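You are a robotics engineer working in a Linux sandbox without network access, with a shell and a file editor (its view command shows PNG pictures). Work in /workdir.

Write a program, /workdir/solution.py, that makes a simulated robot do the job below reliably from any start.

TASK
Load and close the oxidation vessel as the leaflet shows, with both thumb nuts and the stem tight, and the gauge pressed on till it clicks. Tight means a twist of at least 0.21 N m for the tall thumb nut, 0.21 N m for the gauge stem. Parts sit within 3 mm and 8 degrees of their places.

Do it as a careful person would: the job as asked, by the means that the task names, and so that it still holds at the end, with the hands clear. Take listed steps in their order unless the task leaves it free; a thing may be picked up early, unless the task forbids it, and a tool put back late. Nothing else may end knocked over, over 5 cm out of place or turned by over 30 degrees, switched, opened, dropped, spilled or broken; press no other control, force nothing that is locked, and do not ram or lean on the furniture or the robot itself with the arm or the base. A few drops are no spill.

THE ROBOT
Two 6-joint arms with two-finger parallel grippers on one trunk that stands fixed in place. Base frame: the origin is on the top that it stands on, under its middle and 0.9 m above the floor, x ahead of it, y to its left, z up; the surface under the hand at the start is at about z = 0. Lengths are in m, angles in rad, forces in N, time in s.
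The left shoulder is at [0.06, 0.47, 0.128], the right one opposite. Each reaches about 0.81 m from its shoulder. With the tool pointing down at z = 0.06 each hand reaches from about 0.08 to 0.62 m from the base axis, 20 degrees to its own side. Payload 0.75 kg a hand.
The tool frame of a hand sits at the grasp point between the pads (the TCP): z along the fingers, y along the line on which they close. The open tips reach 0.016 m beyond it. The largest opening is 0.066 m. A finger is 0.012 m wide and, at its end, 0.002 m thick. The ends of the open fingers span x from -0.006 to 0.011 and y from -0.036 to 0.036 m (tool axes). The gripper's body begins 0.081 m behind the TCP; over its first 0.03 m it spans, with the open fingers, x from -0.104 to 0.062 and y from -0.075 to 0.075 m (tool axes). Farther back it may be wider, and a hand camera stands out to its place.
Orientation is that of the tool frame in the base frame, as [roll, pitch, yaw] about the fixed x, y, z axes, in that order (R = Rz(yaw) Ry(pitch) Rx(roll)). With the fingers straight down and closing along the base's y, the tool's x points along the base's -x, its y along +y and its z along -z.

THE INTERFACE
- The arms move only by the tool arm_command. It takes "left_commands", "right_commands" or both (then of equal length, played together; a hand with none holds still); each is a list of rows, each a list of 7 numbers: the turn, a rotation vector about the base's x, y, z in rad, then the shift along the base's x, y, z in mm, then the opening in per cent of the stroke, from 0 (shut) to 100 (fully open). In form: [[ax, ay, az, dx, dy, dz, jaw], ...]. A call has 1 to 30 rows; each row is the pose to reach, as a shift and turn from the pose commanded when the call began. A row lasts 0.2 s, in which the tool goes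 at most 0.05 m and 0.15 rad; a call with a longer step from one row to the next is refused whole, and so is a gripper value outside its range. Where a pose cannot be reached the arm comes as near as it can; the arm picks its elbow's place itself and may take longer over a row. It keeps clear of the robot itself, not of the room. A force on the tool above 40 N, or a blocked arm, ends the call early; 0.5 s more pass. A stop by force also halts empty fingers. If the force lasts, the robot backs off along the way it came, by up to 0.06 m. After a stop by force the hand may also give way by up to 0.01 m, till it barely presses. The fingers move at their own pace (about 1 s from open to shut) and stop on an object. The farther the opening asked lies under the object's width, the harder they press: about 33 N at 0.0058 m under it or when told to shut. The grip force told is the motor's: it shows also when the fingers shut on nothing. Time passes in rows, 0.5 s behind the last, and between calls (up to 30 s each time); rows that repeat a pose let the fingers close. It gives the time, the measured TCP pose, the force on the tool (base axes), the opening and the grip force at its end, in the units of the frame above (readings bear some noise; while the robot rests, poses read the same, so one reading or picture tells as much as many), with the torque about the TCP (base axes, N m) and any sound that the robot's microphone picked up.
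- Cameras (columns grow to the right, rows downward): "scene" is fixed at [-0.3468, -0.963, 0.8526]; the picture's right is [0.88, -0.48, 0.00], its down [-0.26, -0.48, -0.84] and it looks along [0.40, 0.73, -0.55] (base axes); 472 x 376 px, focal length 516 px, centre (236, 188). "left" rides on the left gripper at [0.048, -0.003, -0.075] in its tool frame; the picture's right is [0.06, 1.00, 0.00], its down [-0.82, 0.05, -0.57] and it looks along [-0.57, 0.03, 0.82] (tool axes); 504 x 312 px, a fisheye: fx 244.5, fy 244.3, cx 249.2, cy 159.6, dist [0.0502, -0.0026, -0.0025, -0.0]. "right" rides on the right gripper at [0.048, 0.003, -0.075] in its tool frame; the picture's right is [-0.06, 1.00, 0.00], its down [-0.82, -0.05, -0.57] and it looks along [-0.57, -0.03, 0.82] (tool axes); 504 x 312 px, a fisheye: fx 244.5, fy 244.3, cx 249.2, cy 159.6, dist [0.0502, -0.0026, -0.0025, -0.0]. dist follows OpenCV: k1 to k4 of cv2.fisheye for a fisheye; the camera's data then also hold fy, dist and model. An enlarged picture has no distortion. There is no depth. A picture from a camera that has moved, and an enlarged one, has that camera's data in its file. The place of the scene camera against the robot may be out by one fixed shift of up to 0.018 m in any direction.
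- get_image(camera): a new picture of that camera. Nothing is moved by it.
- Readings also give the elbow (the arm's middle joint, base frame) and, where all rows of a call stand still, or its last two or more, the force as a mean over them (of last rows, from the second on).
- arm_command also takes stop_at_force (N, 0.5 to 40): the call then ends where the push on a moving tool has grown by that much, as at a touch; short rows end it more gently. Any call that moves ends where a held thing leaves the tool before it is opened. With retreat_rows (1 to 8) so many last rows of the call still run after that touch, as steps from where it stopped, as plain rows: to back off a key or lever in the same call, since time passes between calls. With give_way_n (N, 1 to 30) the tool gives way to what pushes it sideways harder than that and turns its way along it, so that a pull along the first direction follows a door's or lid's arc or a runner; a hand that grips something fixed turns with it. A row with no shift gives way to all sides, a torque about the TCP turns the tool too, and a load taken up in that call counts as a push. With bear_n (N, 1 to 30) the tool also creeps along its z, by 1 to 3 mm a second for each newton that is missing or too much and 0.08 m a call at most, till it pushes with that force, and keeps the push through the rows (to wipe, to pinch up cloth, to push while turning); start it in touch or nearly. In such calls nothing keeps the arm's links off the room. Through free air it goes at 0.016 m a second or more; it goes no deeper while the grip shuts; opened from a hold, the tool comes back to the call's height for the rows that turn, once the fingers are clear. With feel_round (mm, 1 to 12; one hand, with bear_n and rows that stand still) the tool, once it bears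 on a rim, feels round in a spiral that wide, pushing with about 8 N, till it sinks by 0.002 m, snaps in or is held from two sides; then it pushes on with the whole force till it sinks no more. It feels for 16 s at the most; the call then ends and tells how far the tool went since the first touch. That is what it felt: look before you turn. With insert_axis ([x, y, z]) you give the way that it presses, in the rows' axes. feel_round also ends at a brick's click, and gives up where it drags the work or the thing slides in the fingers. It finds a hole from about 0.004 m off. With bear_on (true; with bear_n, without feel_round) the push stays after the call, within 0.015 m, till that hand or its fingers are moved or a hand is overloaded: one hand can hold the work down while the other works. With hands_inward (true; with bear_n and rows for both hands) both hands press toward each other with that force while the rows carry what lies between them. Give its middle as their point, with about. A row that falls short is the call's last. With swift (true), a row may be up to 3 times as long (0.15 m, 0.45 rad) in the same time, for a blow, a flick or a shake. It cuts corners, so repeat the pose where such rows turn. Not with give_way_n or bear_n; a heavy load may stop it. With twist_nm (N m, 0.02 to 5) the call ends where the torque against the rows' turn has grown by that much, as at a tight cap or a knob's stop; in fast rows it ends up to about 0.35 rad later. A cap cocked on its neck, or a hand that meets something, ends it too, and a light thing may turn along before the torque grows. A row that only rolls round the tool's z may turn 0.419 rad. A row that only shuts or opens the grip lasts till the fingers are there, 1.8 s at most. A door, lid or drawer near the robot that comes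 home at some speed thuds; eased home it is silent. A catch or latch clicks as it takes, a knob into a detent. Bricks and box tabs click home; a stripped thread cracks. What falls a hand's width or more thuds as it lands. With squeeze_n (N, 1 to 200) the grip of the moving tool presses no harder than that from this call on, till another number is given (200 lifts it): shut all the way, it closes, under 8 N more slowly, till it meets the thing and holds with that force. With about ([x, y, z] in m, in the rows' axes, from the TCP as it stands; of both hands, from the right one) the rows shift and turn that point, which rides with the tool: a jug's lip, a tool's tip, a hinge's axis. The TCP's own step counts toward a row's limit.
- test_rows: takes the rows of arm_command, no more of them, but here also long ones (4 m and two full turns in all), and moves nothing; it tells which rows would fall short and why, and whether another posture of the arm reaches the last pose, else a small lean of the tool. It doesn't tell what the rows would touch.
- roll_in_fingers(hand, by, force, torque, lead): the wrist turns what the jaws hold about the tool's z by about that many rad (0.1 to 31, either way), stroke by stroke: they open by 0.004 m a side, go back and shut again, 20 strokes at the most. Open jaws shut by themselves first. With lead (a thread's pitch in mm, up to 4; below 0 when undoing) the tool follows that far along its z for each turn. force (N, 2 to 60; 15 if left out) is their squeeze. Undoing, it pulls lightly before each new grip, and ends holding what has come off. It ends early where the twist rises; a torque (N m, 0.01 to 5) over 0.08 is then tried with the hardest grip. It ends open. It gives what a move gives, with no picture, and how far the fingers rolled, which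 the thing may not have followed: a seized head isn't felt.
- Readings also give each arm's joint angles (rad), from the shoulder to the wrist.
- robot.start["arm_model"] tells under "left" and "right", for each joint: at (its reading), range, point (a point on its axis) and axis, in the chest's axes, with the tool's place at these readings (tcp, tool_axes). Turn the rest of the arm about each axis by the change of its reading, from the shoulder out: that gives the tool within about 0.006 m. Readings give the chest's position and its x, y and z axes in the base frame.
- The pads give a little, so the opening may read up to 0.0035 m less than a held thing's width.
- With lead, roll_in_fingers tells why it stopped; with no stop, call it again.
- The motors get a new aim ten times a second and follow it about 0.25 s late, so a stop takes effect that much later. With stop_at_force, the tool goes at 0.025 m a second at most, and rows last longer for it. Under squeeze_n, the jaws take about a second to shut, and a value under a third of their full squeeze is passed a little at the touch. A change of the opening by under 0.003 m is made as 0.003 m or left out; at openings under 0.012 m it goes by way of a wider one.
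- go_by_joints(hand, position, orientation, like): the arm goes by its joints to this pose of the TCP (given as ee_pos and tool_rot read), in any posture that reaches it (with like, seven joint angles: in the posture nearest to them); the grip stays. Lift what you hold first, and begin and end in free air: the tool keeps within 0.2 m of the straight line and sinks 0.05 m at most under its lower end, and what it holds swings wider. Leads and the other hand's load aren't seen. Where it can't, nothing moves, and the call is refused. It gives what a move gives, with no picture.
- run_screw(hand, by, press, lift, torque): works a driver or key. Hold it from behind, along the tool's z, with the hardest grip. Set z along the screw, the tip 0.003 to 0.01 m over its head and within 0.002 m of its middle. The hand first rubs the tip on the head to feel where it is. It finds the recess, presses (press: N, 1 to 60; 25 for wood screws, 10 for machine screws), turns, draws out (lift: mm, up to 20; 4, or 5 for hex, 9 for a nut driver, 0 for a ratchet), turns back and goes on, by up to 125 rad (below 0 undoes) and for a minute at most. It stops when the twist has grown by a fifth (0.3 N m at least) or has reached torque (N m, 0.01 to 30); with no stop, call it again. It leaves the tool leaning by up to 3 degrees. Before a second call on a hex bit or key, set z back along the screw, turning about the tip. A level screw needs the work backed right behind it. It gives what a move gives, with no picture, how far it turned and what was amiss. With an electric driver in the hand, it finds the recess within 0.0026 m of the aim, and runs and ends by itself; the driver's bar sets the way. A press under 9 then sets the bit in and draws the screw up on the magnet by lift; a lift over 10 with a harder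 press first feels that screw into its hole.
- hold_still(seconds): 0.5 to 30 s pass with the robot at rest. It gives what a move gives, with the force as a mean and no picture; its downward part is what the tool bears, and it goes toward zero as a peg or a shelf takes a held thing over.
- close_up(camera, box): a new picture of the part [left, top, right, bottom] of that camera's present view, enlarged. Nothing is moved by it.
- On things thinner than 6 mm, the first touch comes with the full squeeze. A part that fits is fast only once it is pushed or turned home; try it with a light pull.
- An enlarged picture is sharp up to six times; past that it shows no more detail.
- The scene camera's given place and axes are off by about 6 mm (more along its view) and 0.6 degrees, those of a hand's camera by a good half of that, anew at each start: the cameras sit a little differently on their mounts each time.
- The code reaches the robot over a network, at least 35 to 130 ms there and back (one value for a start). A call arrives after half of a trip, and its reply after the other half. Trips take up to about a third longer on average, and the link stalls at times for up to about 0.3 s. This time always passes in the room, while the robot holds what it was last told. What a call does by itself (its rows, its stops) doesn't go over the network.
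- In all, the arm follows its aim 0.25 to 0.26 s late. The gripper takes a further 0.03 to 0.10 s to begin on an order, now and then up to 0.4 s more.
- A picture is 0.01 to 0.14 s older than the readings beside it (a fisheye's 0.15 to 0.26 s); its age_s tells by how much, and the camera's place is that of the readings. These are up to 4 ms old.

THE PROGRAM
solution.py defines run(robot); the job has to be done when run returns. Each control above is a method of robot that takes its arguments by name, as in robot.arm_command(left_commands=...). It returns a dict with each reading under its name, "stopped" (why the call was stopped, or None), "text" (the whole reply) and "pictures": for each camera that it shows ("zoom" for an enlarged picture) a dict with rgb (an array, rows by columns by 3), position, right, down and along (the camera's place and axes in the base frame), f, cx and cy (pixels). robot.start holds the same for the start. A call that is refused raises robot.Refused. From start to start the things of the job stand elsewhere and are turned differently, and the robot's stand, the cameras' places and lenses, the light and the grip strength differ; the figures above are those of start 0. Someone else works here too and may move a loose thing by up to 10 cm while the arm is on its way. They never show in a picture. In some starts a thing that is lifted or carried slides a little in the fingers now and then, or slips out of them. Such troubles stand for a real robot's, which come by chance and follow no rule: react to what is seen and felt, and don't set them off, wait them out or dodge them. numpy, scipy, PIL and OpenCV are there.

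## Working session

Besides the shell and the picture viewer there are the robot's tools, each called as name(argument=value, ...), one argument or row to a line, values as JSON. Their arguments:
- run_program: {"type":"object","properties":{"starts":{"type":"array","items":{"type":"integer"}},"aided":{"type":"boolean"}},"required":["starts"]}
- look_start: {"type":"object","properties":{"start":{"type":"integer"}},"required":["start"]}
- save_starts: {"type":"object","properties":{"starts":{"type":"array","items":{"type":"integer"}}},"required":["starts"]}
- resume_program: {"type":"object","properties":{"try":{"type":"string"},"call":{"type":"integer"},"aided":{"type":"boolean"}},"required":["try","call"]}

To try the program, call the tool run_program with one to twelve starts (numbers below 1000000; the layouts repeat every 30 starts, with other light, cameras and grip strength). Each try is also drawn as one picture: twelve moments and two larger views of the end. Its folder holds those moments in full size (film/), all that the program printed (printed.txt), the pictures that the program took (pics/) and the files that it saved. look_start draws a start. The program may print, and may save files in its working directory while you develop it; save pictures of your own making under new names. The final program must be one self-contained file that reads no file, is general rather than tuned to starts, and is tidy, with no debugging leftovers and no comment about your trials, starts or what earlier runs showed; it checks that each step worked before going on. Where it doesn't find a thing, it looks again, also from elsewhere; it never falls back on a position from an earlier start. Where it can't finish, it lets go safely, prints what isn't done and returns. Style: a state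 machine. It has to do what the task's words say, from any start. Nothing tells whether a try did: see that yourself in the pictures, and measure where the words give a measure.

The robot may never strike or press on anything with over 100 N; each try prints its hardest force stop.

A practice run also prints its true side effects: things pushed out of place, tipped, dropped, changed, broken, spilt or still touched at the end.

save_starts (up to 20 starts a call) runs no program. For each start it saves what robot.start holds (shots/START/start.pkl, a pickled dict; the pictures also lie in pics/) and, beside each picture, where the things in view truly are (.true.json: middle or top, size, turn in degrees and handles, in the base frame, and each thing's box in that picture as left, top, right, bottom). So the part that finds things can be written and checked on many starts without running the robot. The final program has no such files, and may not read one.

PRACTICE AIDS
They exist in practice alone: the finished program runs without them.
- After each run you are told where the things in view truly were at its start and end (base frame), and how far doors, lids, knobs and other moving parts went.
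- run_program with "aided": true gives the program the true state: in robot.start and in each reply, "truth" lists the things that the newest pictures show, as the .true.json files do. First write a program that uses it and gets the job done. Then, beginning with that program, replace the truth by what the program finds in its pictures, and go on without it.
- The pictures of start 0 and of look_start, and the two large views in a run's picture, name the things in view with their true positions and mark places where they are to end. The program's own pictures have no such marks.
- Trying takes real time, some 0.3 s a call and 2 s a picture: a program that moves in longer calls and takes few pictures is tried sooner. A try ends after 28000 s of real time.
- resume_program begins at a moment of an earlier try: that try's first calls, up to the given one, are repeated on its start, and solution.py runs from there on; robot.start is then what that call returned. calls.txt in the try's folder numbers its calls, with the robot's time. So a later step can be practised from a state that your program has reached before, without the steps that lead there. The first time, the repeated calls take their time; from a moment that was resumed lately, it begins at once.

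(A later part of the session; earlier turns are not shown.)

View /workdir/view/m.png

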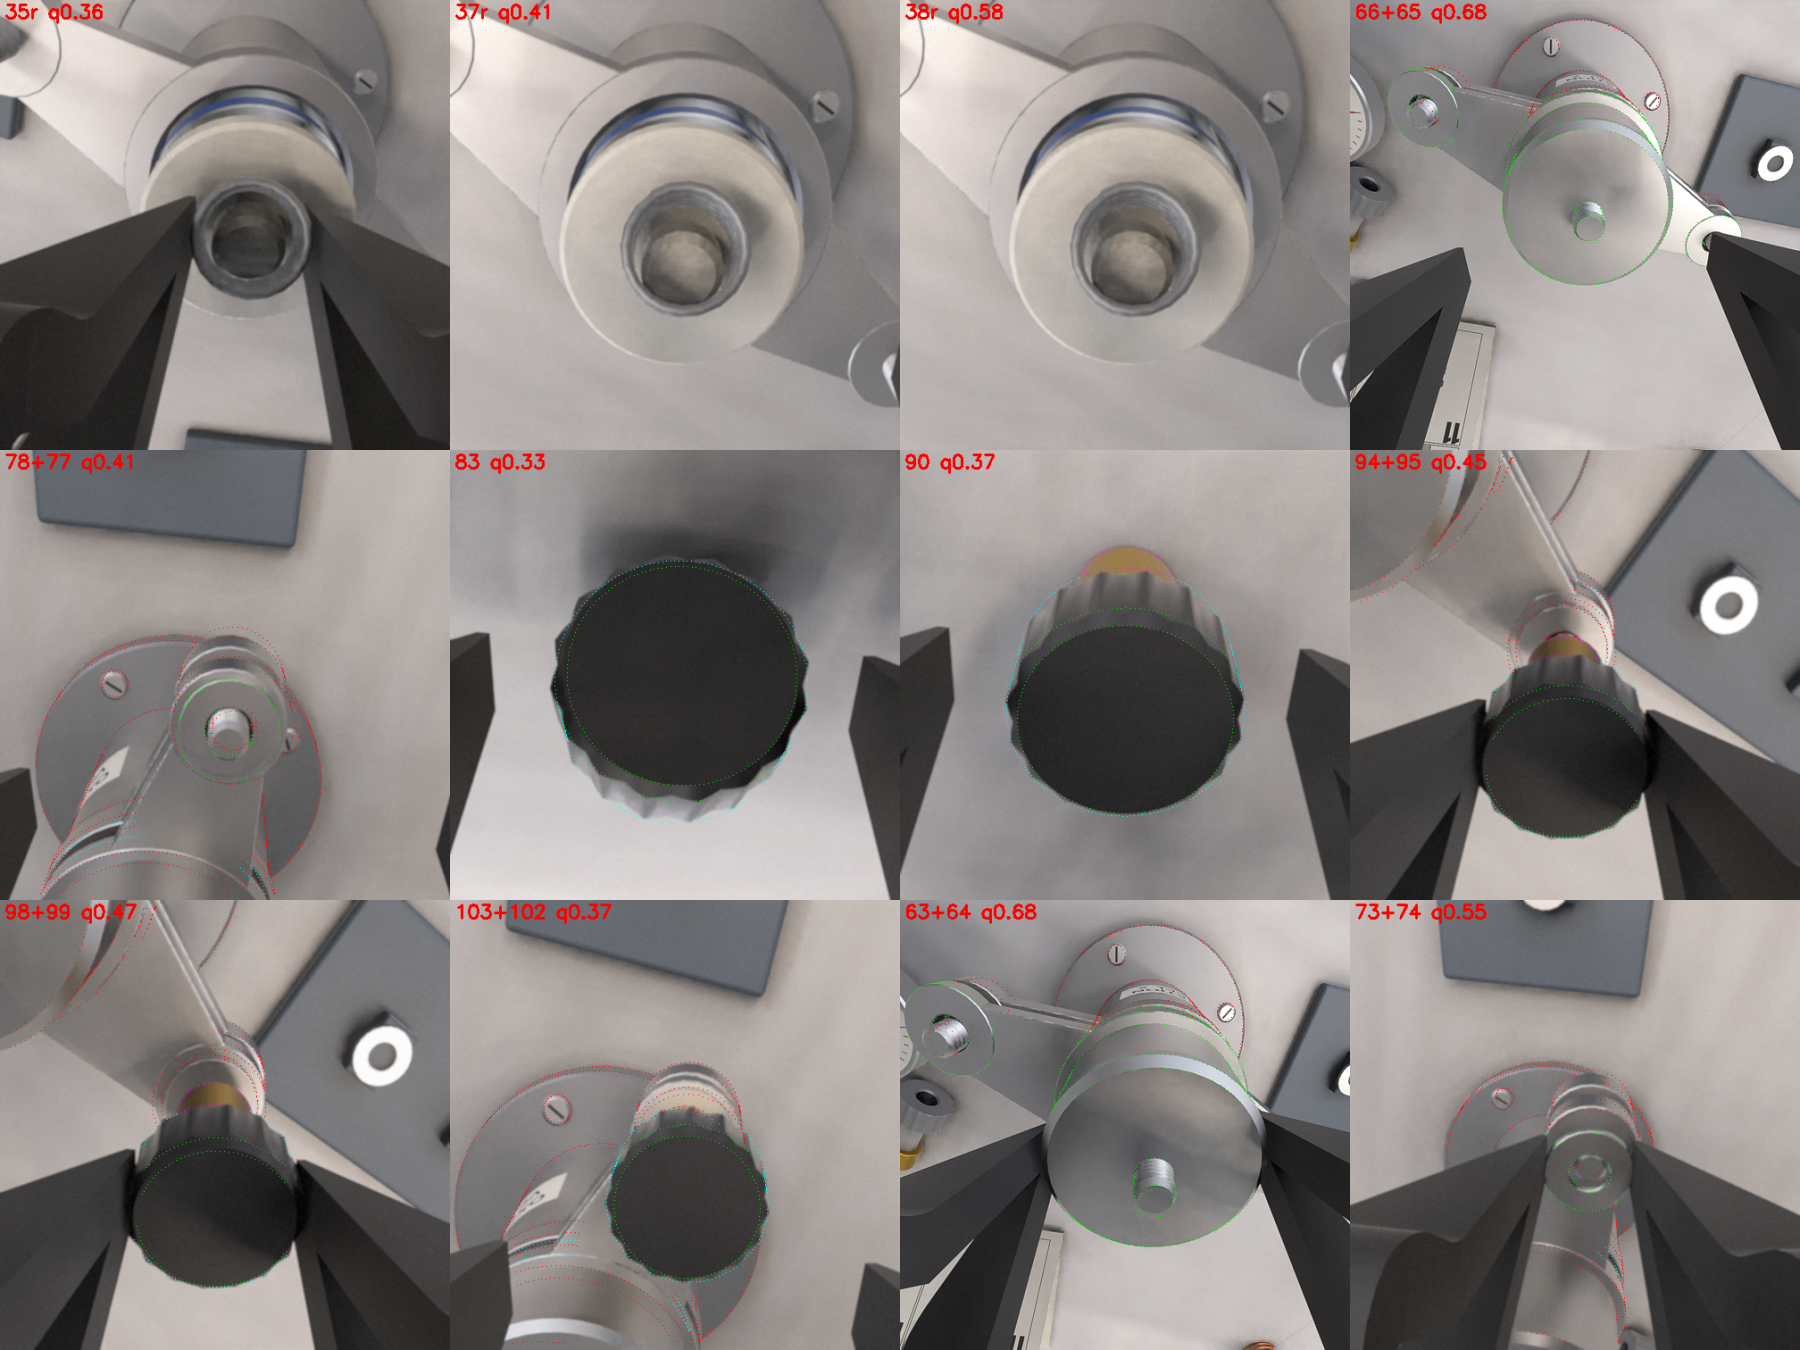

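```bash
cd /workdir && wc -l src/* exp/* dev/* && ls runs
```

```text
    97 src/00_head.py
   124 src/10_shape.py
   196 src/20_vision.py
   227 src/30_arm.py
   102 src/40_room.py
    46 src/50_survey.py
   390 src/60_job.py
    24 exp/e1.py
    28 exp/e10.py
    15 exp/e2.py
     7 exp/e3.py
     9 exp/e4.py
    11 exp/e5.py
    31 exp/e6.py
    15 exp/e7.py
    20 exp/e8.py
    37 exp/e9.py
   115 exp/hooks.py
    18 dev/a1.py
    66 dev/ba1.py
    27 dev/ba2.py
    36 dev/base.py
    14 dev/base2.py
     7 dev/build.py
    65 dev/dims.py
    27 dev/em1.py
    53 dev/fing.py
    22 dev/hand.py
    24 dev/kin.py
    26 dev/lib.py
    14 dev/mont.py
    16 dev/show.py
    14 dev/t_plan.py
    29 dev/vis0.py
    67 dev/vis1.py
  2019 total
003_start0
004_start0
005_start0
006_start0
007_start0
008_start0
008_start1
008_start7
009_start3
009_start7
010_start0
011_start2
011_start4
011_start5
012_start2
013_start4
014_start4
015_start4
016_start0
017_start0
017_start4
018_start0
018_start4
019_start0
019_start4
020_start0
020_start4
021_start0
021_start1
021_start4
```

```bash
cd /workdir && cat src/00_head.py src/10_shape.py
```

```text
"""Loads and closes the oxidation vessel.

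The hand cameras find every part by fitting its known shape to the edges in a
picture. The arms are calibrated against the finger tips and the bolted-down
vessel. A state machine then takes the parts one by one, in the leaflet's
order, through find, grasp, place and check.

Lengths are in metres, except in the shape tables, which are in millimetres.
"""
import itertools

import cv2
import numpy as np
from scipy.optimize import least_squares
from scipy.spatial.transform import Rotation

MM = 0.001
UP = np.array([0.0, 0.0, 1.0])


# ---------------------------------------------------------------- geometry

def turn(vector):
    """Rotation matrix of a rotation vector."""
    return cv2.Rodrigues(np.asarray(vector, float))[0]


def turn_vector(matrix):
    return Rotation.from_matrix(matrix).as_rotvec()


def unit(v):
    return v / (np.linalg.norm(v, axis=-1, keepdims=True) + 1e-12)


def wrap(angle, period=2 * np.pi):
    return (angle + period / 2) % period - period / 2


def swing(a, b):
    """Shortest rotation that takes direction a to direction b."""
    axis = np.cross(a, b)
    return turn(unit(axis) * np.arctan2(np.linalg.norm(axis), a @ b))


class Pose:
    """A place p and an orientation R."""

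    def __init__(self, p=(0, 0, 0), R=None):
        self.p = np.array(p, float)
        self.R = np.eye(3) if R is None else np.array(R, float)

    def __matmul__(self, other):
        return Pose(self.at(other.p), self.R @ other.R)

    def at(self, points):
        """Points of this frame, in the outer frame."""
        return np.asarray(points) @ self.R.T + self.p

    def local(self, points):
        """Points of the outer frame, in this frame."""
        return (np.asarray(points) - self.p) @ self.R

    def inverse(self):
        return Pose(-self.p @ self.R, self.R.T)

    def moved(self, shift, spin=(0, 0, 0), about=None):
        """This pose turned about a point (its own by default), then shifted."""
        about = self.p if about is None else about
        S = turn(spin)
        return Pose(about + S @ (self.p - about) + shift, S @ self.R)

    def up(self, height):
        return Pose(self.p + height * UP, self.R)

    @property
    def axis(self):
        return self.R[:, 2]

    @property
    def yaw(self):
        return np.arctan2(self.R[1, 0] - self.R[0, 1], self.R[0, 0] + self.R[1, 1])

    @property
    def lean(self):
        return np.arccos(np.clip(self.R[2, 2], -1, 1))


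def upright(p, yaw=0.0):
    return Pose(p, turn(yaw * UP))


def hand_turn(yaw, tilt=0.0, roll=0.0):
    """Fingers down, camera facing the heading yaw; a positive tilt raises the camera."""
    return turn(yaw * UP) @ np.diag([-1.0, 1.0, -1.0]) @ turn([0, tilt, 0]) @ turn([roll, 0, 0])


# ------------------------------------------------------------------ shapes

PLAIN, WARM, BLUE, BLACK, CLEAR = range(5)
WARMTH = np.array([0, 1, -1, 0])
DARKNESS = np.array([0, 0, 0, 1])


def body(colour, *profile, at=(0, 0), edges=True):
    """A solid of revolution: its outline as radius, height, radius, height, ..."""
    return colour, np.reshape(profile, (-1, 2)) * MM, np.array(at) * MM, edges


class Shape:
    """A part made of solids of revolution whose axes run along its z."""

    def __init__(self, *bodies):
        self.bodies = bodies
        faces, rims, sides, drums = [], [], [], []
        for colour, outline, (x, y), edges in bodies:
            for (r0, z0), (r1, z1) in zip(outline, outline[1:]):
                faces.append((x, y, r0, z0, r1, z1 + 1e-6 * (z0 == z1), colour))
                if r0 == r1 and z1 > z0:
                    drums.append((x, y, r0, z0, z1 + 1.5 * MM * (z1 - z0 > 4 * MM)))
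                    if edges and z1 - z0 > 3 * MM:
                        sides.append((x, y, r0, z0, z1))
            rims += [(x, y, r, z) for r, z in outline if edges and r > 0]
        self.faces, self.drums = np.array([face for face in faces if face[-1] != CLEAR]), np.array(drums)
        self.rims = np.array(sorted(set(rims))).reshape(-1, 4)
        self.sides = np.array(sides).reshape(-1, 5)
        x, y, r0, z0, r1, z1, _ = np.array(faces).T
        self.height = max(z0.max(), z1.max())
        self.radius = (np.hypot(x, y) + np.maximum(r0, r1)).max()
        self.middle = np.array([0, 0, self.height / 2])
        self.size = np.hypot(self.radius, self.height / 2)

    def plus(self, other, pose):
        """This part with another one fixed to it, upright at the given pose."""
        return Shape(*self.bodies, *[(colour, outline + [0, pose.p[2]], pose.at([*at, 0])[:2], edges)
                                     for colour, outline, at, edges in other.bodies])

    def distance(self, points):
        """How far each point lies outside the part."""
        x, y, r, z0, z1 = self.drums.T
        px, py, pz = points.T[:, :, None]
        out, over = np.hypot(px - x, py - y) - r, np.maximum(z0 - pz, pz - z1)
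        return (np.hypot(np.maximum(out, 0), np.maximum(over, 0)) + np.minimum(np.maximum(out, over), 0)).min(1)

    def skin(self):
        """A few points all over the part."""
        a = np.linspace(0, 2 * np.pi, 10, endpoint=False)
        return np.vstack([np.c_[x + r * np.cos(a), y + r * np.sin(a), np.full(10, z)]
                          for x, y, r, z0, z1 in self.drums for z in (z0, z1)])

    def edges(self, eye, step):
        """Points on the rims and outlines as seen from eye, and their directions."""
        points, along = [], []
        for x, y, r, z in self.rims:
            count = max(10, int(2 * np.pi * r / step))
            a = 2 * np.pi * (np.arange(count) + 0.5) / count
            points.append(np.c_[x + r * np.cos(a), y + r * np.sin(a), np.full(count, z)])
            along.append(np.c_[-np.sin(a), np.cos(a), np.zeros(count)])
        for x, y, r, z0, z1 in self.sides:
            away = np.hypot(eye[0] - x, eye[1] - y)
            if away > 1.05 * r:
                count = max(3, int((z1 - z0) / step))
                z = z0 + (z1 - z0) * (np.arange(count) + 0.5) / count
                for side in (1, -1):
                    a = np.arctan2(eye[1] - y, eye[0] - x) + side * np.arccos(r / away)
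                    points.append(np.c_[np.full(count, x + r * np.cos(a)),
                                        np.full(count, y + r * np.sin(a)), z])
                    along.append(np.tile(UP, (count, 1)))
        return np.vstack(points), np.vstack(along)

    def cast(self, eye, rays):
        """How far each ray from eye runs till it meets the part, and the colour there."""
        x, y, r0, z0, r1, z1, colour = self.faces.T
        slope = (r1 - r0) / (z1 - z0)
        dx, dy, dz = rays.T[:, :, None]
        ex, ey, er, dr = eye[0] - x, eye[1] - y, r0 + slope * (eye[2] - z0), slope * dz
        a = dx * dx + dy * dy - dr * dr
        b = ex * dx + ey * dy - er * dr
        square = (er * dx - ex * dr) ** 2 + (er * dy - ey * dr) ** 2 - (ex * dy - ey * dx) ** 2
        root = np.sqrt(np.maximum(square, 0))
        depth = np.full(a.shape, np.inf)
        for t in ((-b - root) / a, (-b + root) / a):
            share = (eye[2] + t * dz - z0) / (z1 - z0)
            depth = np.where((square > 0) & (t > 0) & (share >= 0) & (share <= 1) & (t < depth), t, depth)
        nearest = depth.min(1)
        return nearest, np.where(np.isfinite(nearest), colour[depth.argmin(1)], PLAIN).astype(int)


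def washer(colour, inner, outer, thick, at=(0, 0)):
    return body(colour, inner, 0, outer, 0, outer, thick, inner, thick, inner, 0, at=at)


def ears(bottom, top):
    """The tapered arms from the middle out to the studs; they only hide what is behind them."""
    return [body(PLAIN, 0, bottom, r, bottom, r, top, 0, top, at=(side * x, 0), edges=False)
            for side in (1, -1) for x, r in ((38, 13), (50, 10.5))]


STUD = 62
VESSEL = Shape(
    body(PLAIN, 51.8, 0, 51.8, 7.2, 30, 7.2, 30, 80),
    body(PLAIN, 30, 80, 30.9, 80, 30.9, 87.9, 24.9, 87.9, 23.7, 86.7, 23.7, 20, 0, 20),
    *[body(PLAIN, 0, 78, 11.8, 78, 11.8, 87.9, 3.8, 87.9, 3.8, 110, 0, 110, at=(x, 0)) for x in (STUD, -STUD)],
    *[body(PLAIN, 4.1, 7.2, 4.1, 9.4, 0, 9.4, at=at) for at in itertools.product((30.5, -30.5), repeat=2)],
    *ears(81, 87))
LINER = Shape(body(BLUE, 23.1, 71.7, 23.1, 77.4), body(CLEAR, 23, 0, 23, 84, 20.5, 84))
COIL = Shape(body(WARM, 16.3, 1, 18.8, 1, 18.8, 73, 16.3, 73, 16.3, 1))
COVER = Shape(body(PLAIN, 0, 0, 20, 0, 20, 3.2, edges=False),
              body(PLAIN, 0, 3.2, 23, 3.2, 23, 8, 22, 9, 7.5, 9, 7.5, 15.5, 6, 17, 0, 17))
SPRING = Shape(body(PLAIN, 9.2, 1, 11.2, 1, 11.2, 15, 9.2, 15, 9.2, 1))
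RING = Shape(washer(BLACK, 23.8, 29.5, 3))
HEAD = Shape(body(PLAIN, 0, 0, 31, 0, 31, 7, 28, 7, 28, 36.7, 26, 38.7, 4.7, 38.7, 4.7, 49.3, 4, 50, 0, 50),
             *[washer(PLAIN, 4.72, 12, 6.5, at=(x, 0)) for x in (STUD, -STUD)], *ears(0, 6))
WASHER = Shape(washer(PLAIN, 4.8, 10, 2))
NUT = Shape(body(WARM, 4.2, 20, 4.2, 1, 5.4, 0, 7.8, 0, 7.8, 26.2),
            body(BLACK, 7.8, 26.2, 13.9, 26.2, 13.9, 38.6, 12.5, 40, 0, 40))
GASKET = Shape(washer(WARM, 5.4, 12, 2))
STEM = Shape(body(PLAIN, 0, 0, 13.8, 0, 13.8, 16, 6, 16, 6, 44),
             body(WARM, 6, 44, 9.25, 44, 9.25, 61, 5.5, 61, 4.1, 59.5, 4.1, 49))
GAUGE = Shape(body(WARM, 0, 0, 3.6, 0, 3.6, 19.5), body(PLAIN, 0, 19.5, 26, 19.5, 26, 36.8, 23.8, 38.5, 0, 38.5),
              body(BLACK, 1.85, 38.5, 1.85, 39, 0, 39))
```

```bash
cd /workdir && cat src/20_vision.py
```

```text
# ------------------------------------------------------------------ vision

BORDER = 56


class View:
    """An undistorted picture, the camera's pose, and where the fingers hide it."""

    def __init__(self, picture, camera, fingers=()):
        self.rgb, self.camera, self.f = picture["rgb"], camera, picture["f"]
        self.centre = np.array([picture["cx"], picture["cy"]]) - 0.5
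        rgb = cv2.GaussianBlur(self.rgb.astype(np.float32), (0, 0), 0.8)
        tone = np.sqrt(rgb * 255 + 400)
        warmth = 200 * (rgb[..., 0] - rgb[..., 2]) / (rgb[..., 0] + rgb[..., 2] + 40)
        self.layers = np.dstack([tone, warmth])
        self.free = np.zeros(rgb.shape[:2], np.uint8)
        self.free[4:-4, 4:-4] = 1
        for corners in fingers:
            hull = cv2.convexHull(np.round(self.pixel(corners)).astype(np.int32))
            cv2.fillConvexPoly(self.free, hull, 0)
        self.free = cv2.erode(self.free, np.ones((7, 7), np.uint8))
        self.slopes = {}

    def pixel(self, points):
        v = self.camera.local(points)
        return self.centre + self.f * v[..., :2] / np.maximum(v[..., 2:], 0.005)

    def ray(self, pixels):
        a = (np.asarray(pixels, float) - self.centre) / self.f
        return unit(np.concatenate([a, np.ones(a.shape[:-1] + (1,))], -1) @ self.camera.R.T)

    def on_level(self, pixels, height):
        ray = self.ray(pixels)
        return self.camera.p + ray * (height - self.camera.p[2]) / ray[..., 2:]

    def sees(self, pixels):
        i = np.clip(np.round(pixels), 0, np.array(self.free.shape[::-1]) - 1).astype(int)
        return self.free[i[..., 1], i[..., 0]] > 0

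    def sample(self, pixels):
        grid = np.asarray(pixels, np.float32)
        return cv2.remap(self.layers, grid[..., 0], grid[..., 1], cv2.INTER_LINEAR,
                         borderMode=cv2.BORDER_REPLICATE)

    def edge_maps(self, shrink):
        if shrink not in self.slopes:
            small = cv2.resize(self.layers, None, fx=1 / shrink, fy=1 / shrink, interpolation=cv2.INTER_AREA)
            free = cv2.resize(self.free, small.shape[1::-1], interpolation=cv2.INTER_NEAREST)
            maps = cv2.GaussianBlur(edge_maps(small) * free[..., None], (0, 0), 1.0)
            self.slopes[shrink] = cv2.copyMakeBorder(maps, *[BORDER] * 4, cv2.BORDER_CONSTANT)
        return self.slopes[shrink]


def edge_maps(layers):
    """Six maps: edge direction (as a double angle), rise of warmth, rise of brightness."""
    gx, gy = (cv2.Sobel(layers, cv2.CV_32F, *order) / 8 for order in ((1, 0), (0, 1)))
    xx, xy, yy = ((a[..., :3] * b[..., :3]).mean(2) for a, b in ((gx, gx), (gx, gy), (gy, gy)))
    plain = 1 / (xx + yy + 3.0 ** 2)
    warm = 1 / np.sqrt(gx[..., 3] ** 2 + gy[..., 3] ** 2 + 8.0 ** 2)
    lx, ly = gx[..., :3].mean(2), gy[..., :3].mean(2)
    light = 1 / np.sqrt(lx ** 2 + ly ** 2 + 10.0 ** 2)
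    return np.dstack([(xx - yy) * plain, 2 * xy * plain, gx[..., 3] * warm, gy[..., 3] * warm,
                      lx * light, ly * light])


class Outline:
    """The edges that a shape should show in a view, with the colour step across each."""

    def __init__(self, view, shape, pose, others=(), spacing=4.0, margin=0):
        eye = view.camera.p
        grain = np.linalg.norm(pose.at(shape.middle) - eye) / view.f
        local, along = shape.edges(pose.local(eye), spacing * grain)
        points = pose.at(local)
        pixels = view.pixel(points)
        along = unit(view.pixel(pose.at(local + 1e-4 * along)) - pixels)
        normal = np.c_[along[:, 1], -along[:, 0]]
        keep = (abs(pixels - 252) < 252 + margin).all(1) if margin else view.sees(pixels)
        local, points, pixels, normal = local[keep], points[keep], pixels[keep], normal[keep]
        rays = view.ray(np.vstack([pixels + 0.8 * normal, pixels - 0.8 * normal]))
        depth, colour = shape.cast(pose.local(eye), rays @ pose.R)
        for other, place in others:
            nearer, its = other.cast(place.local(eye), rays @ place.R)
            depth, colour = np.minimum(depth, nearer), np.where(nearer < depth, its, colour)
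        depth, colour = depth.reshape(2, -1), colour.reshape(2, -1)
        keep = depth.max(0) > np.linalg.norm(points - eye, axis=1) - 0.4 * MM - 1.5 * grain
        self.local, self.pixels, self.normal = local[keep], pixels[keep], normal[keep]
        self.warm = np.sign(WARMTH[colour[0]] - WARMTH[colour[1]])[keep]
        self.light = (DARKNESS[colour[1]] - DARKNESS[colour[0]])[keep] * (self.warm == 0)
        self.weight = np.where((self.warm != 0) | (self.light != 0), 2.0, 1.0)

    def weights(self):
        """What each point wants to see in the six edge maps."""
        nx, ny = self.normal.T
        return np.c_[nx * nx - ny * ny, 2 * nx * ny, 2 * self.warm[:, None] * self.normal,
                     1.5 * self.light[:, None] * self.normal].astype(np.float32)

    def best_shift(self, view, reach):
        """The shift in the picture, of up to reach pixels, that lays most points on edges."""
        shrink = 2 if reach < 70 else 3
        w = int(reach / shrink) + 1
        maps = view.edge_maps(shrink)
        skip = 1 + len(self.pixels) // 160
        total = np.zeros((2 * w + 1, 2 * w + 1), np.float32)
        corners = np.floor((self.pixels[::skip] + 0.5) / shrink).astype(int) + BORDER - w
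        for (x, y), wants in zip(corners, self.weights()[::skip]):
            total += maps[y:y + 2 * w + 1, x:x + 2 * w + 1] @ wants
        y, x = np.unravel_index(total.argmax(), total.shape)
        return (np.array([x, y]) - w) * shrink, total.max() / self.weight[::skip].sum()


def nearest_edges(view, pixels, normal, warm, light, reach):
    """For each point, how far along its normal the likeliest edge lies, and how clear it is."""
    steps = np.arange(-reach - 1, reach + 1.01, 0.5)
    line = pixels[:, None] + normal[:, None] * steps[:, None]
    aside = 1.3 * np.c_[-normal[:, 1], normal[:, 0]][:, None]
    values = sum(view.sample(line + k * aside) for k in (-1, 0, 1)) / 3
    rise, steps = values[:, 2:] - values[:, :-2], steps[1:-1]
    plain = np.linalg.norm(rise[..., :3], axis=2) / np.sqrt(3)
    signed = np.maximum(0.7 * warm[:, None] * rise[..., 3] + 0.6 * light[:, None] * rise[..., :3].mean(2), 0)
    strength = np.where(((warm != 0) | (light != 0))[:, None], signed + 0.1 * plain, plain)
    peak = np.zeros_like(strength)
    inner = strength[:, 1:-1]
    peak[:, 1:-1] = inner * ((inner >= strength[:, :-2]) & (inner > strength[:, 2:]))
    best = (peak / (peak + 8) * np.exp(-0.5 * (steps / (0.6 * reach)) ** 2)).argmax(1).clip(1, len(steps) - 2)
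    rows = np.arange(len(pixels))
    a, b, c = (strength[rows, best + k] for k in (-1, 0, 1))
    offset = steps[best] + 0.5 * np.clip(0.5 * (a - c) / (a - 2 * b + c - 1e-9), -1, 1)
    return offset, np.clip((peak[rows, best] - 1.2) / 4, 0, 1)


class Fit:
    """A shape's pose in a view. quality is the share of its edges that were found."""

    def __init__(self, pose, quality=0.0, count=0, cost=0.0):
        self.pose, self.quality, self.count, self.cost = pose, quality, count, cost


def refine(view, shape, pose, guess, stiffness, others, reaches):
    """Moves a pose onto the nearest edges; stiffness ties it to the guess."""
    pivot = guess.at(shape.middle)
    for reach in reaches:
        seen = Outline(view, shape, pose, others)
        if len(seen.pixels) < 12:
            return Fit(guess)
        offset, clear = nearest_edges(view, seen.pixels, seen.normal, seen.warm, seen.light, reach)
        target = seen.pixels + seen.normal * offset[:, None]
        for _ in range(3):
            points, middle = pose.at(seen.local), pose.at(shape.middle)
            v = view.camera.local(points)
            miss = ((view.pixel(points) - target) * seen.normal).sum(1)
            pull = np.c_[seen.normal, -(seen.normal * v[:, :2]).sum(1) / v[:, 2]] * (view.f / v[:, 2:])
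            pull = pull @ view.camera.R.T
            J = np.c_[pull, np.cross(points - middle, pull)]
            w = 0.15 * clear * seen.weight / (1 + (miss / max(0.5, reach / 4)) ** 2)
            off = np.r_[middle - pivot, turn_vector(pose.R @ guess.R.T)]
            step = -np.linalg.solve(J.T @ (J * w[:, None]) + stiffness, J.T @ (w * miss) + stiffness @ off)
            pose = pose.moved(step[:3], step[3:], middle)
    found = clear * np.exp(-0.5 * (miss / (0.6 + view.f / 3000)) ** 2)
    return Fit(pose, found @ seen.weight / seen.weight.sum(), len(found), off @ stiffness @ off)


def spread(shift, spin, axes=np.eye(3)):
    """Stiffness of a guess that is good to so many metres and radians along the given axes."""
    out = np.zeros((6, 6))
    out[:3, :3] = axes @ np.diag(np.broadcast_to(shift, 3) ** -2.0) @ axes.T
    out[3:, 3:] = axes @ np.diag(np.broadcast_to(spin, 3) ** -2.0) @ axes.T
    return out


def fit(view, shape, guesses, stiffness, others=(), tries=4):
    """The pose near one of the guesses at which the shape best matches the view."""
    starts = []
    loose = np.linalg.inv(stiffness)[:3, :3]
    for guess in guesses:
        sight = guess.at(shape.middle) - view.camera.p
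        distance, way = np.linalg.norm(sight), unit(sight)
        across = np.eye(3) - np.outer(way, way)
        reach = 2.5 * np.sqrt(np.linalg.eigvalsh(across @ loose @ across)[-1]) * view.f / distance
        deep = 1 / np.sqrt(way @ stiffness[:3, :3] @ way)
        notch = 2.5 * distance ** 2 / (view.f * shape.size)
        notches = min(4, int(2.2 * deep / notch))
        for k in range(-notches, notches + 1):
            pose = guess.moved(way * k * max(notch, 0.5 * deep))
            seen = Outline(view, shape, pose, others, 6.0)
            if len(seen.pixels) >= 10:
                shift, score = seen.best_shift(view, np.clip(reach, 4, 150))
                middle = pose.at(shape.middle)
                ray = view.ray(view.pixel(middle) + shift)
                length = (ray @ stiffness[:3, :3] @ (middle - view.camera.p)) / (ray @ stiffness[:3, :3] @ ray)
                starts.append((score, pose.moved(view.camera.p + ray * length - middle), guess))
    starts.sort(key=lambda s: -s[0])
    fits = [refine(view, shape, pose, guess, stiffness, others, (6, 4, 3, 2, 2))
            for _, pose, guess in starts[:tries]]
    return max(fits, key=lambda f: f.quality - 0.002 * f.cost, default=Fit(guesses[0]))
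```

```bash
cd /workdir && cat src/30_arm.py
```

```text
# --------------------------------------------------------------------- arm

TOOL = np.array([[0.0, 0, 1], [0, 1, 0], [-1, 0, 0]])
LOWEST = np.array([-2.9, 0.22, 0.3, -1.9, 0.3, -2.88])
HIGHEST = np.array([2.9, 2.6, 2.75, 1.9, 2.13, 2.88])
PLAY = np.array([6, 11, 6, 3.5, 3.5, 8]) * 0.001


class Linkage:
    """Kinematics: heading, shoulder, elbow, forearm roll, wrist pitch, wrist roll."""

    def __init__(self, model, chest):
        points = np.array(model["point"])
        self.shoulder = points[1] + chest
        self.upper = np.linalg.norm(points[3] - points[1])
        self.fore = np.linalg.norm(points[5] - points[3])
        self.hand = np.linalg.norm(model["tcp"] - points[5])

    def elbow(self, q):
        return self.shoulder + self.upper * turn(q[0] * UP) @ [np.cos(q[1]), 0, np.sin(q[1])]

    def pose(self, q):
        R = turn(q[0] * UP) @ turn([0, q[2] - q[1], 0])
        wrist = self.elbow(q) + self.fore * R[:, 0]
        R = R @ turn([q[3], 0, 0]) @ turn([0, q[4], 0]) @ turn([q[5], 0, 0]) @ TOOL
        return Pose(wrist + self.hand * R[:, 2], R)

    def joints(self, pose):
        w = pose.p - self.hand * pose.axis - self.shoulder
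        a, b = self.upper, self.fore
        bend = np.arccos(np.clip((w @ w - a * a - b * b) / (2 * a * b), -1, 1))
        heading = np.arctan2(w[1], w[0])
        lift = np.arctan2(w[2], np.hypot(w[0], w[1])) + np.arctan2(b * np.sin(bend), a + b * np.cos(bend))
        M = (turn(heading * UP) @ turn([0, bend - lift, 0])).T @ pose.R @ TOOL.T
        return np.array([heading, lift, bend, np.arctan2(M[1, 0], -M[2, 0]),
                         np.arccos(np.clip(M[0, 0], -1, 1)), np.arctan2(M[0, 1], M[0, 2])])


def finger_points(opening, levels):
    """Corners of both fingers' cross-sections at the given z of the tool frame."""
    back = (15.5 * MM - np.array(levels) * MM)[:, None]
    section = np.array([[8.6, 0], [3.8, 0], [-1.1, 0], [-1.1, 2.1], [3.8, 2.1], [8.6, 2.1]]) * MM
    growth = np.array([[0.2, 0.1], [0, 0.1], [-0.36, 0.1], [-0.3, 0.42], [0, 0.42], [0.2, 0.42]])
    x, y = (section + back[..., None] * growth).reshape(-1, 2).T
    z = np.repeat(np.array(levels) * MM, len(section))
    return [np.c_[x, side * (y + opening / 2), z] for side in (1, -1)]


def box_points(xs, ys, zs):
    sides = [np.linspace(a, b, 2 + int((b - a) / 22)) * MM for a, b in (xs, ys, zs)]
    return np.array(list(itertools.product(*sides)))


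HAND_BODY = np.vstack([box_points((-30, 36), (-75, 75), (-105, -72)), box_points((40, 64), (-14, 14), (-95, -68)),
                       box_points((-104, -40), (-26, 26), (-150, -95)), box_points((-35, 35), (-35, 35), (-230, -120))])


def told_camera(picture):
    axes = np.array([picture["right"], picture["down"], picture["along"]]).T
    return Pose(picture["position"], Rotation.from_matrix(axes).as_matrix())


class Trouble(Exception):
    """A step cannot go on as planned."""


class Arm:
    """One arm with its gripper and camera. All poses are true ones, as far as calibrated."""

    def __init__(self, robot, side):
        self.robot, self.side, self.sign = robot, side, 1 if side == "left" else -1
        self.links = Linkage(robot.start["arm_model"][side], robot.start["chest position"])
        self.read(robot.start)
        self.lens = {key: robot.start["pictures"][side][key] for key in ("f", "cx", "cy", "dist")}
        self.mount = self.told_mount = Pose(np.array([47.9, -2.85 * self.sign, -74.3]) * MM, Rotation.from_euler(
            "xyz", [-0.6125, 0.0007, np.pi / 2 - 0.06 * self.sign]).as_matrix())
        self.errors = np.zeros(9)
        self.aim, self.slack = self.q, np.zeros(6)
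        self.jaw = 100.0

    def read(self, reply):
        self.reply = reply
        turned = Rotation.from_euler("xyz", reply[self.side + "_tool_rot"]).as_matrix()
        self.q = self.links.joints(Pose(reply[self.side + "_ee_pos"], turned))
        self.opening = reply[self.side + "_grip_width"]
        return reply

    @property
    def pose(self):
        return self.links.pose(self.q + self.errors[:6])

    @property
    def aimed(self):
        """Where the tool would be if nothing held it back."""
        return self.links.pose(self.aim + self.errors[:6])

    def camera(self, q, errors):
        """The camera's pose, given the errors of the joint readings and of its mount's angles."""
        return self.links.pose(q + errors[:6]) @ self.mount.moved(0, errors[6:])

    def joints(self, pose):
        return self.links.joints(pose) - self.errors[:6]

    def reaches(self, pose, spare=0.0):
        q = self.joints(pose)
        return bool(np.all((q > LOWEST + spare) & (q < HIGHEST - spare)))

    def path(self, start, goal, step, spin):
        """Poses along a straight line; the tool turns as it would if the joints moved evenly."""
        a, b = self.links.joints(start), self.links.joints(goal)
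        turns = sum(np.linalg.norm(turn_vector(self.links.pose(a + (b - a) * t).R.T
                                               @ self.links.pose(a + (b - a) * (t + 0.25)).R))
                    for t in (0, 0.25, 0.5, 0.75))
        count = 1 + int(max(np.linalg.norm(goal.p - start.p) / step, turns / spin))
        steady = np.linalg.norm(turn_vector(goal.R @ start.R.T)) < 0.2 and abs(b[5] - a[5]) < 3
        return [Pose(start.p + (goal.p - start.p) * t,
                     turn(turn_vector(goal.R @ start.R.T) * t) @ start.R if steady
                     else self.links.pose(a + (b - a) * t).R) for t in np.arange(1, count + 1) / count]

    def send(self, aims, **options):
        """Sends joint aims as rows; False if the robot stopped early."""
        here = self.links.pose(self.aim)
        rows = [[*turn_vector(pose.R @ here.R.T).tolist(), *((pose.p - here.p) / MM).tolist(), self.jaw]
                for pose in map(self.links.pose, aims)]
        self.read(self.robot.arm_command(**{self.side + "_commands": rows}, **options))
        self.aim = self.q if self.reply["stopped"] else aims[-1]
        return not self.reply["stopped"]

    def follow(self, poses, trust=1.0, rest=0, **options):
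        """Runs through the poses, adding to each joint the play that its friction takes up.

        trust is the share of the final miss that later moves make up for: none where the tool may touch.
        """
        aims, last, slack = [self.aim], self.aim, self.slack
        for q in map(self.joints, poses):
            self.slack, last = np.clip(self.slack + (q - last) / 0.003, -1, 1), q
            aim = q + PLAY * (self.slack - slack)
            a, b = self.links.pose(aims[-1]), self.links.pose(aim)
            parts = 1 + int(max(np.linalg.norm(b.p - a.p) / 0.048, np.linalg.norm(turn_vector(b.R @ a.R.T)) / 0.14))
            aims += list(np.linspace(aims[-1], aim, parts + 1)[1:])
        aims = aims[1:] + aims[-1:] * rest
        for first in range(0, len(aims), 30):
            if not self.send(aims[first:first + 30], **options):
                return False
        self.aim = last + trust * (self.q - last)
        return True

    def move(self, goal, speed=0.15, **options):
        return self.follow(self.path(self.aimed, goal, 0.2 * speed, 0.125), **options)

    def lead_in(self, goal):
        """The last poses before a goal. Coming the same way each time, the joints stick the same way."""
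        back = 0.012 * UP + 0.007 * unit(np.cross(UP, goal.p - self.links.shoulder))
        return [goal.moved(back * share) for share in (1, 1, 0.93, 0.8, 0.62, 0.42, 0.23, 0.08, 0)]

    def approach(self, goal, within, tries=4, point=(0, 0, 0)):
        """Backs off a little and comes down on the goal, till a point of the tool is right over its place."""
        poses = self.lead_in(goal)
        for k in range(tries):
            self.follow(self.path(self.aimed, poses[0], 0.01, 0.1)[:-1] + poses, 1 / (1 + k), rest=1)
            miss = goal.at(point) - self.pose.at(point)
            log("   approach", miss * 1000)
            if np.linalg.norm(miss * [1, 1, 0.12]) < within * (1 + 0.15 * k):
                break

    def push(self, shift, speed=0.04, rest=1, **options):
        """Moves on from where the tool aims, expecting a touch."""
        return self.move(self.aimed.moved(shift), speed, trust=0, rest=rest, **options)

    def open_to(self, width, **options):
        self.jaw = float(np.clip((width + 0.7 * MM) / (0.68 * MM), 0, 100)) if width > 0 else 0.0
        self.send([self.aim], **options)

    def snap(self, box):
        """An enlarged picture, with the joint readings and the opening that go with it."""
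        picture = self.robot.close_up(camera=self.side, box=[int(edge) for edge in box])["pictures"]["zoom"]
        self.q = self.links.joints(told_camera(picture) @ self.told_mount.inverse())
        return picture, self.q, self.opening

    def view(self, shot):
        picture, q, opening = shot
        tool = self.links.pose(q + self.errors[:6])
        fingers = [tool.at(points) for points in finger_points(opening - 1 * MM, (16, -45))]
        return View(picture, self.camera(q, self.errors), fingers)

    def box_round(self, points, margin):
        """The square of the camera's picture that holds the points."""
        v = self.camera(self.q, self.errors).local(points)
        aside = np.hypot(v[:, 0], v[:, 1]) + 1e-9
        angle = np.arctan2(aside, v[:, 2])
        bent = self.lens["f"] * angle * (1 + self.lens["dist"][0] * angle ** 2)
        pixels = np.clip([self.lens["cx"], self.lens["cy"]] + v[:, :2] * (bent / aside)[:, None], 0, [504, 312])
        half = np.clip(np.ptp(pixels, axis=0).max() / 2 + self.lens["f"] * margin / np.linalg.norm(v, axis=1).min(),
                       42, 130)
        x, y = np.clip((pixels.min(0) + pixels.max(0)) / 2, half, np.array([504, 312]) - half)
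        return x - half, y - half, x + half, y + half

    def look(self, points, margin=0.008):
        return self.view(self.snap(self.box_round(points, margin)))

    def find_camera(self, shots):
        """Sets the camera's place on the hand by the outline of the finger tips, which all shots share."""
        picture, _, opening = shots[0]
        picture = dict(picture, rgb=np.percentile([shot[0]["rgb"] for shot in shots], 75, axis=0))
        corners = np.array([[8.6, 0, 15.5], [-1.1, 0, 15.5], [-12.4, 3.05, -15.8], [8.6, 2.06, 15.5], [15, 15.3, -15.8]])
        corners = corners * MM + [0, opening / 2, 0]
        points, along = [], []
        for side in ([1, 1, 1], [1, -1, 1]):
            for a, b, count, first, last in ((0, 1, 8, 0.15, 0.85), (1, 2, 14, 0.06, 0.7), (3, 4, 14, 0.06, 0.45)):
                way = corners[b] - corners[a]
                points += [(corners[a] + way * t) * side for t in np.linspace(first, last, count)]
                along += [way * side] * count
        points, along, view, shift = np.array(points), np.array(along), View(picture, self.mount), np.zeros(3)
        for reach in (40, 25, 12, 6, 3, 3):
            pixels = view.pixel(points - shift)
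            way = unit(view.pixel(points - shift + 0.01 * along) - pixels)
            normal = np.c_[way[:, 1], -way[:, 0]]
            inside = np.repeat(pixels.reshape(2, -1, 2).mean(1), len(pixels) // 2, 0)
            normal *= np.sign(((pixels - inside) * normal).sum(1))[:, None]
            offset, clear = nearest_edges(view, pixels, normal, np.zeros(len(pixels)), np.ones(len(pixels)), reach)
            found = pixels + normal * offset[:, None]
            best = least_squares(lambda s: ((view.pixel(points - s * MM) - found) * normal).sum(1) * clear,
                                 shift / MM, loss="cauchy", f_scale=reach / 4)
            shift = best.x * MM
        if np.mean((abs(best.fun) < 1.5) & (clear > 0.5)) < 0.6:
            raise Trouble("the %s camera does not show the finger tips" % self.side)
        self.mount = self.mount.moved(shift)
```

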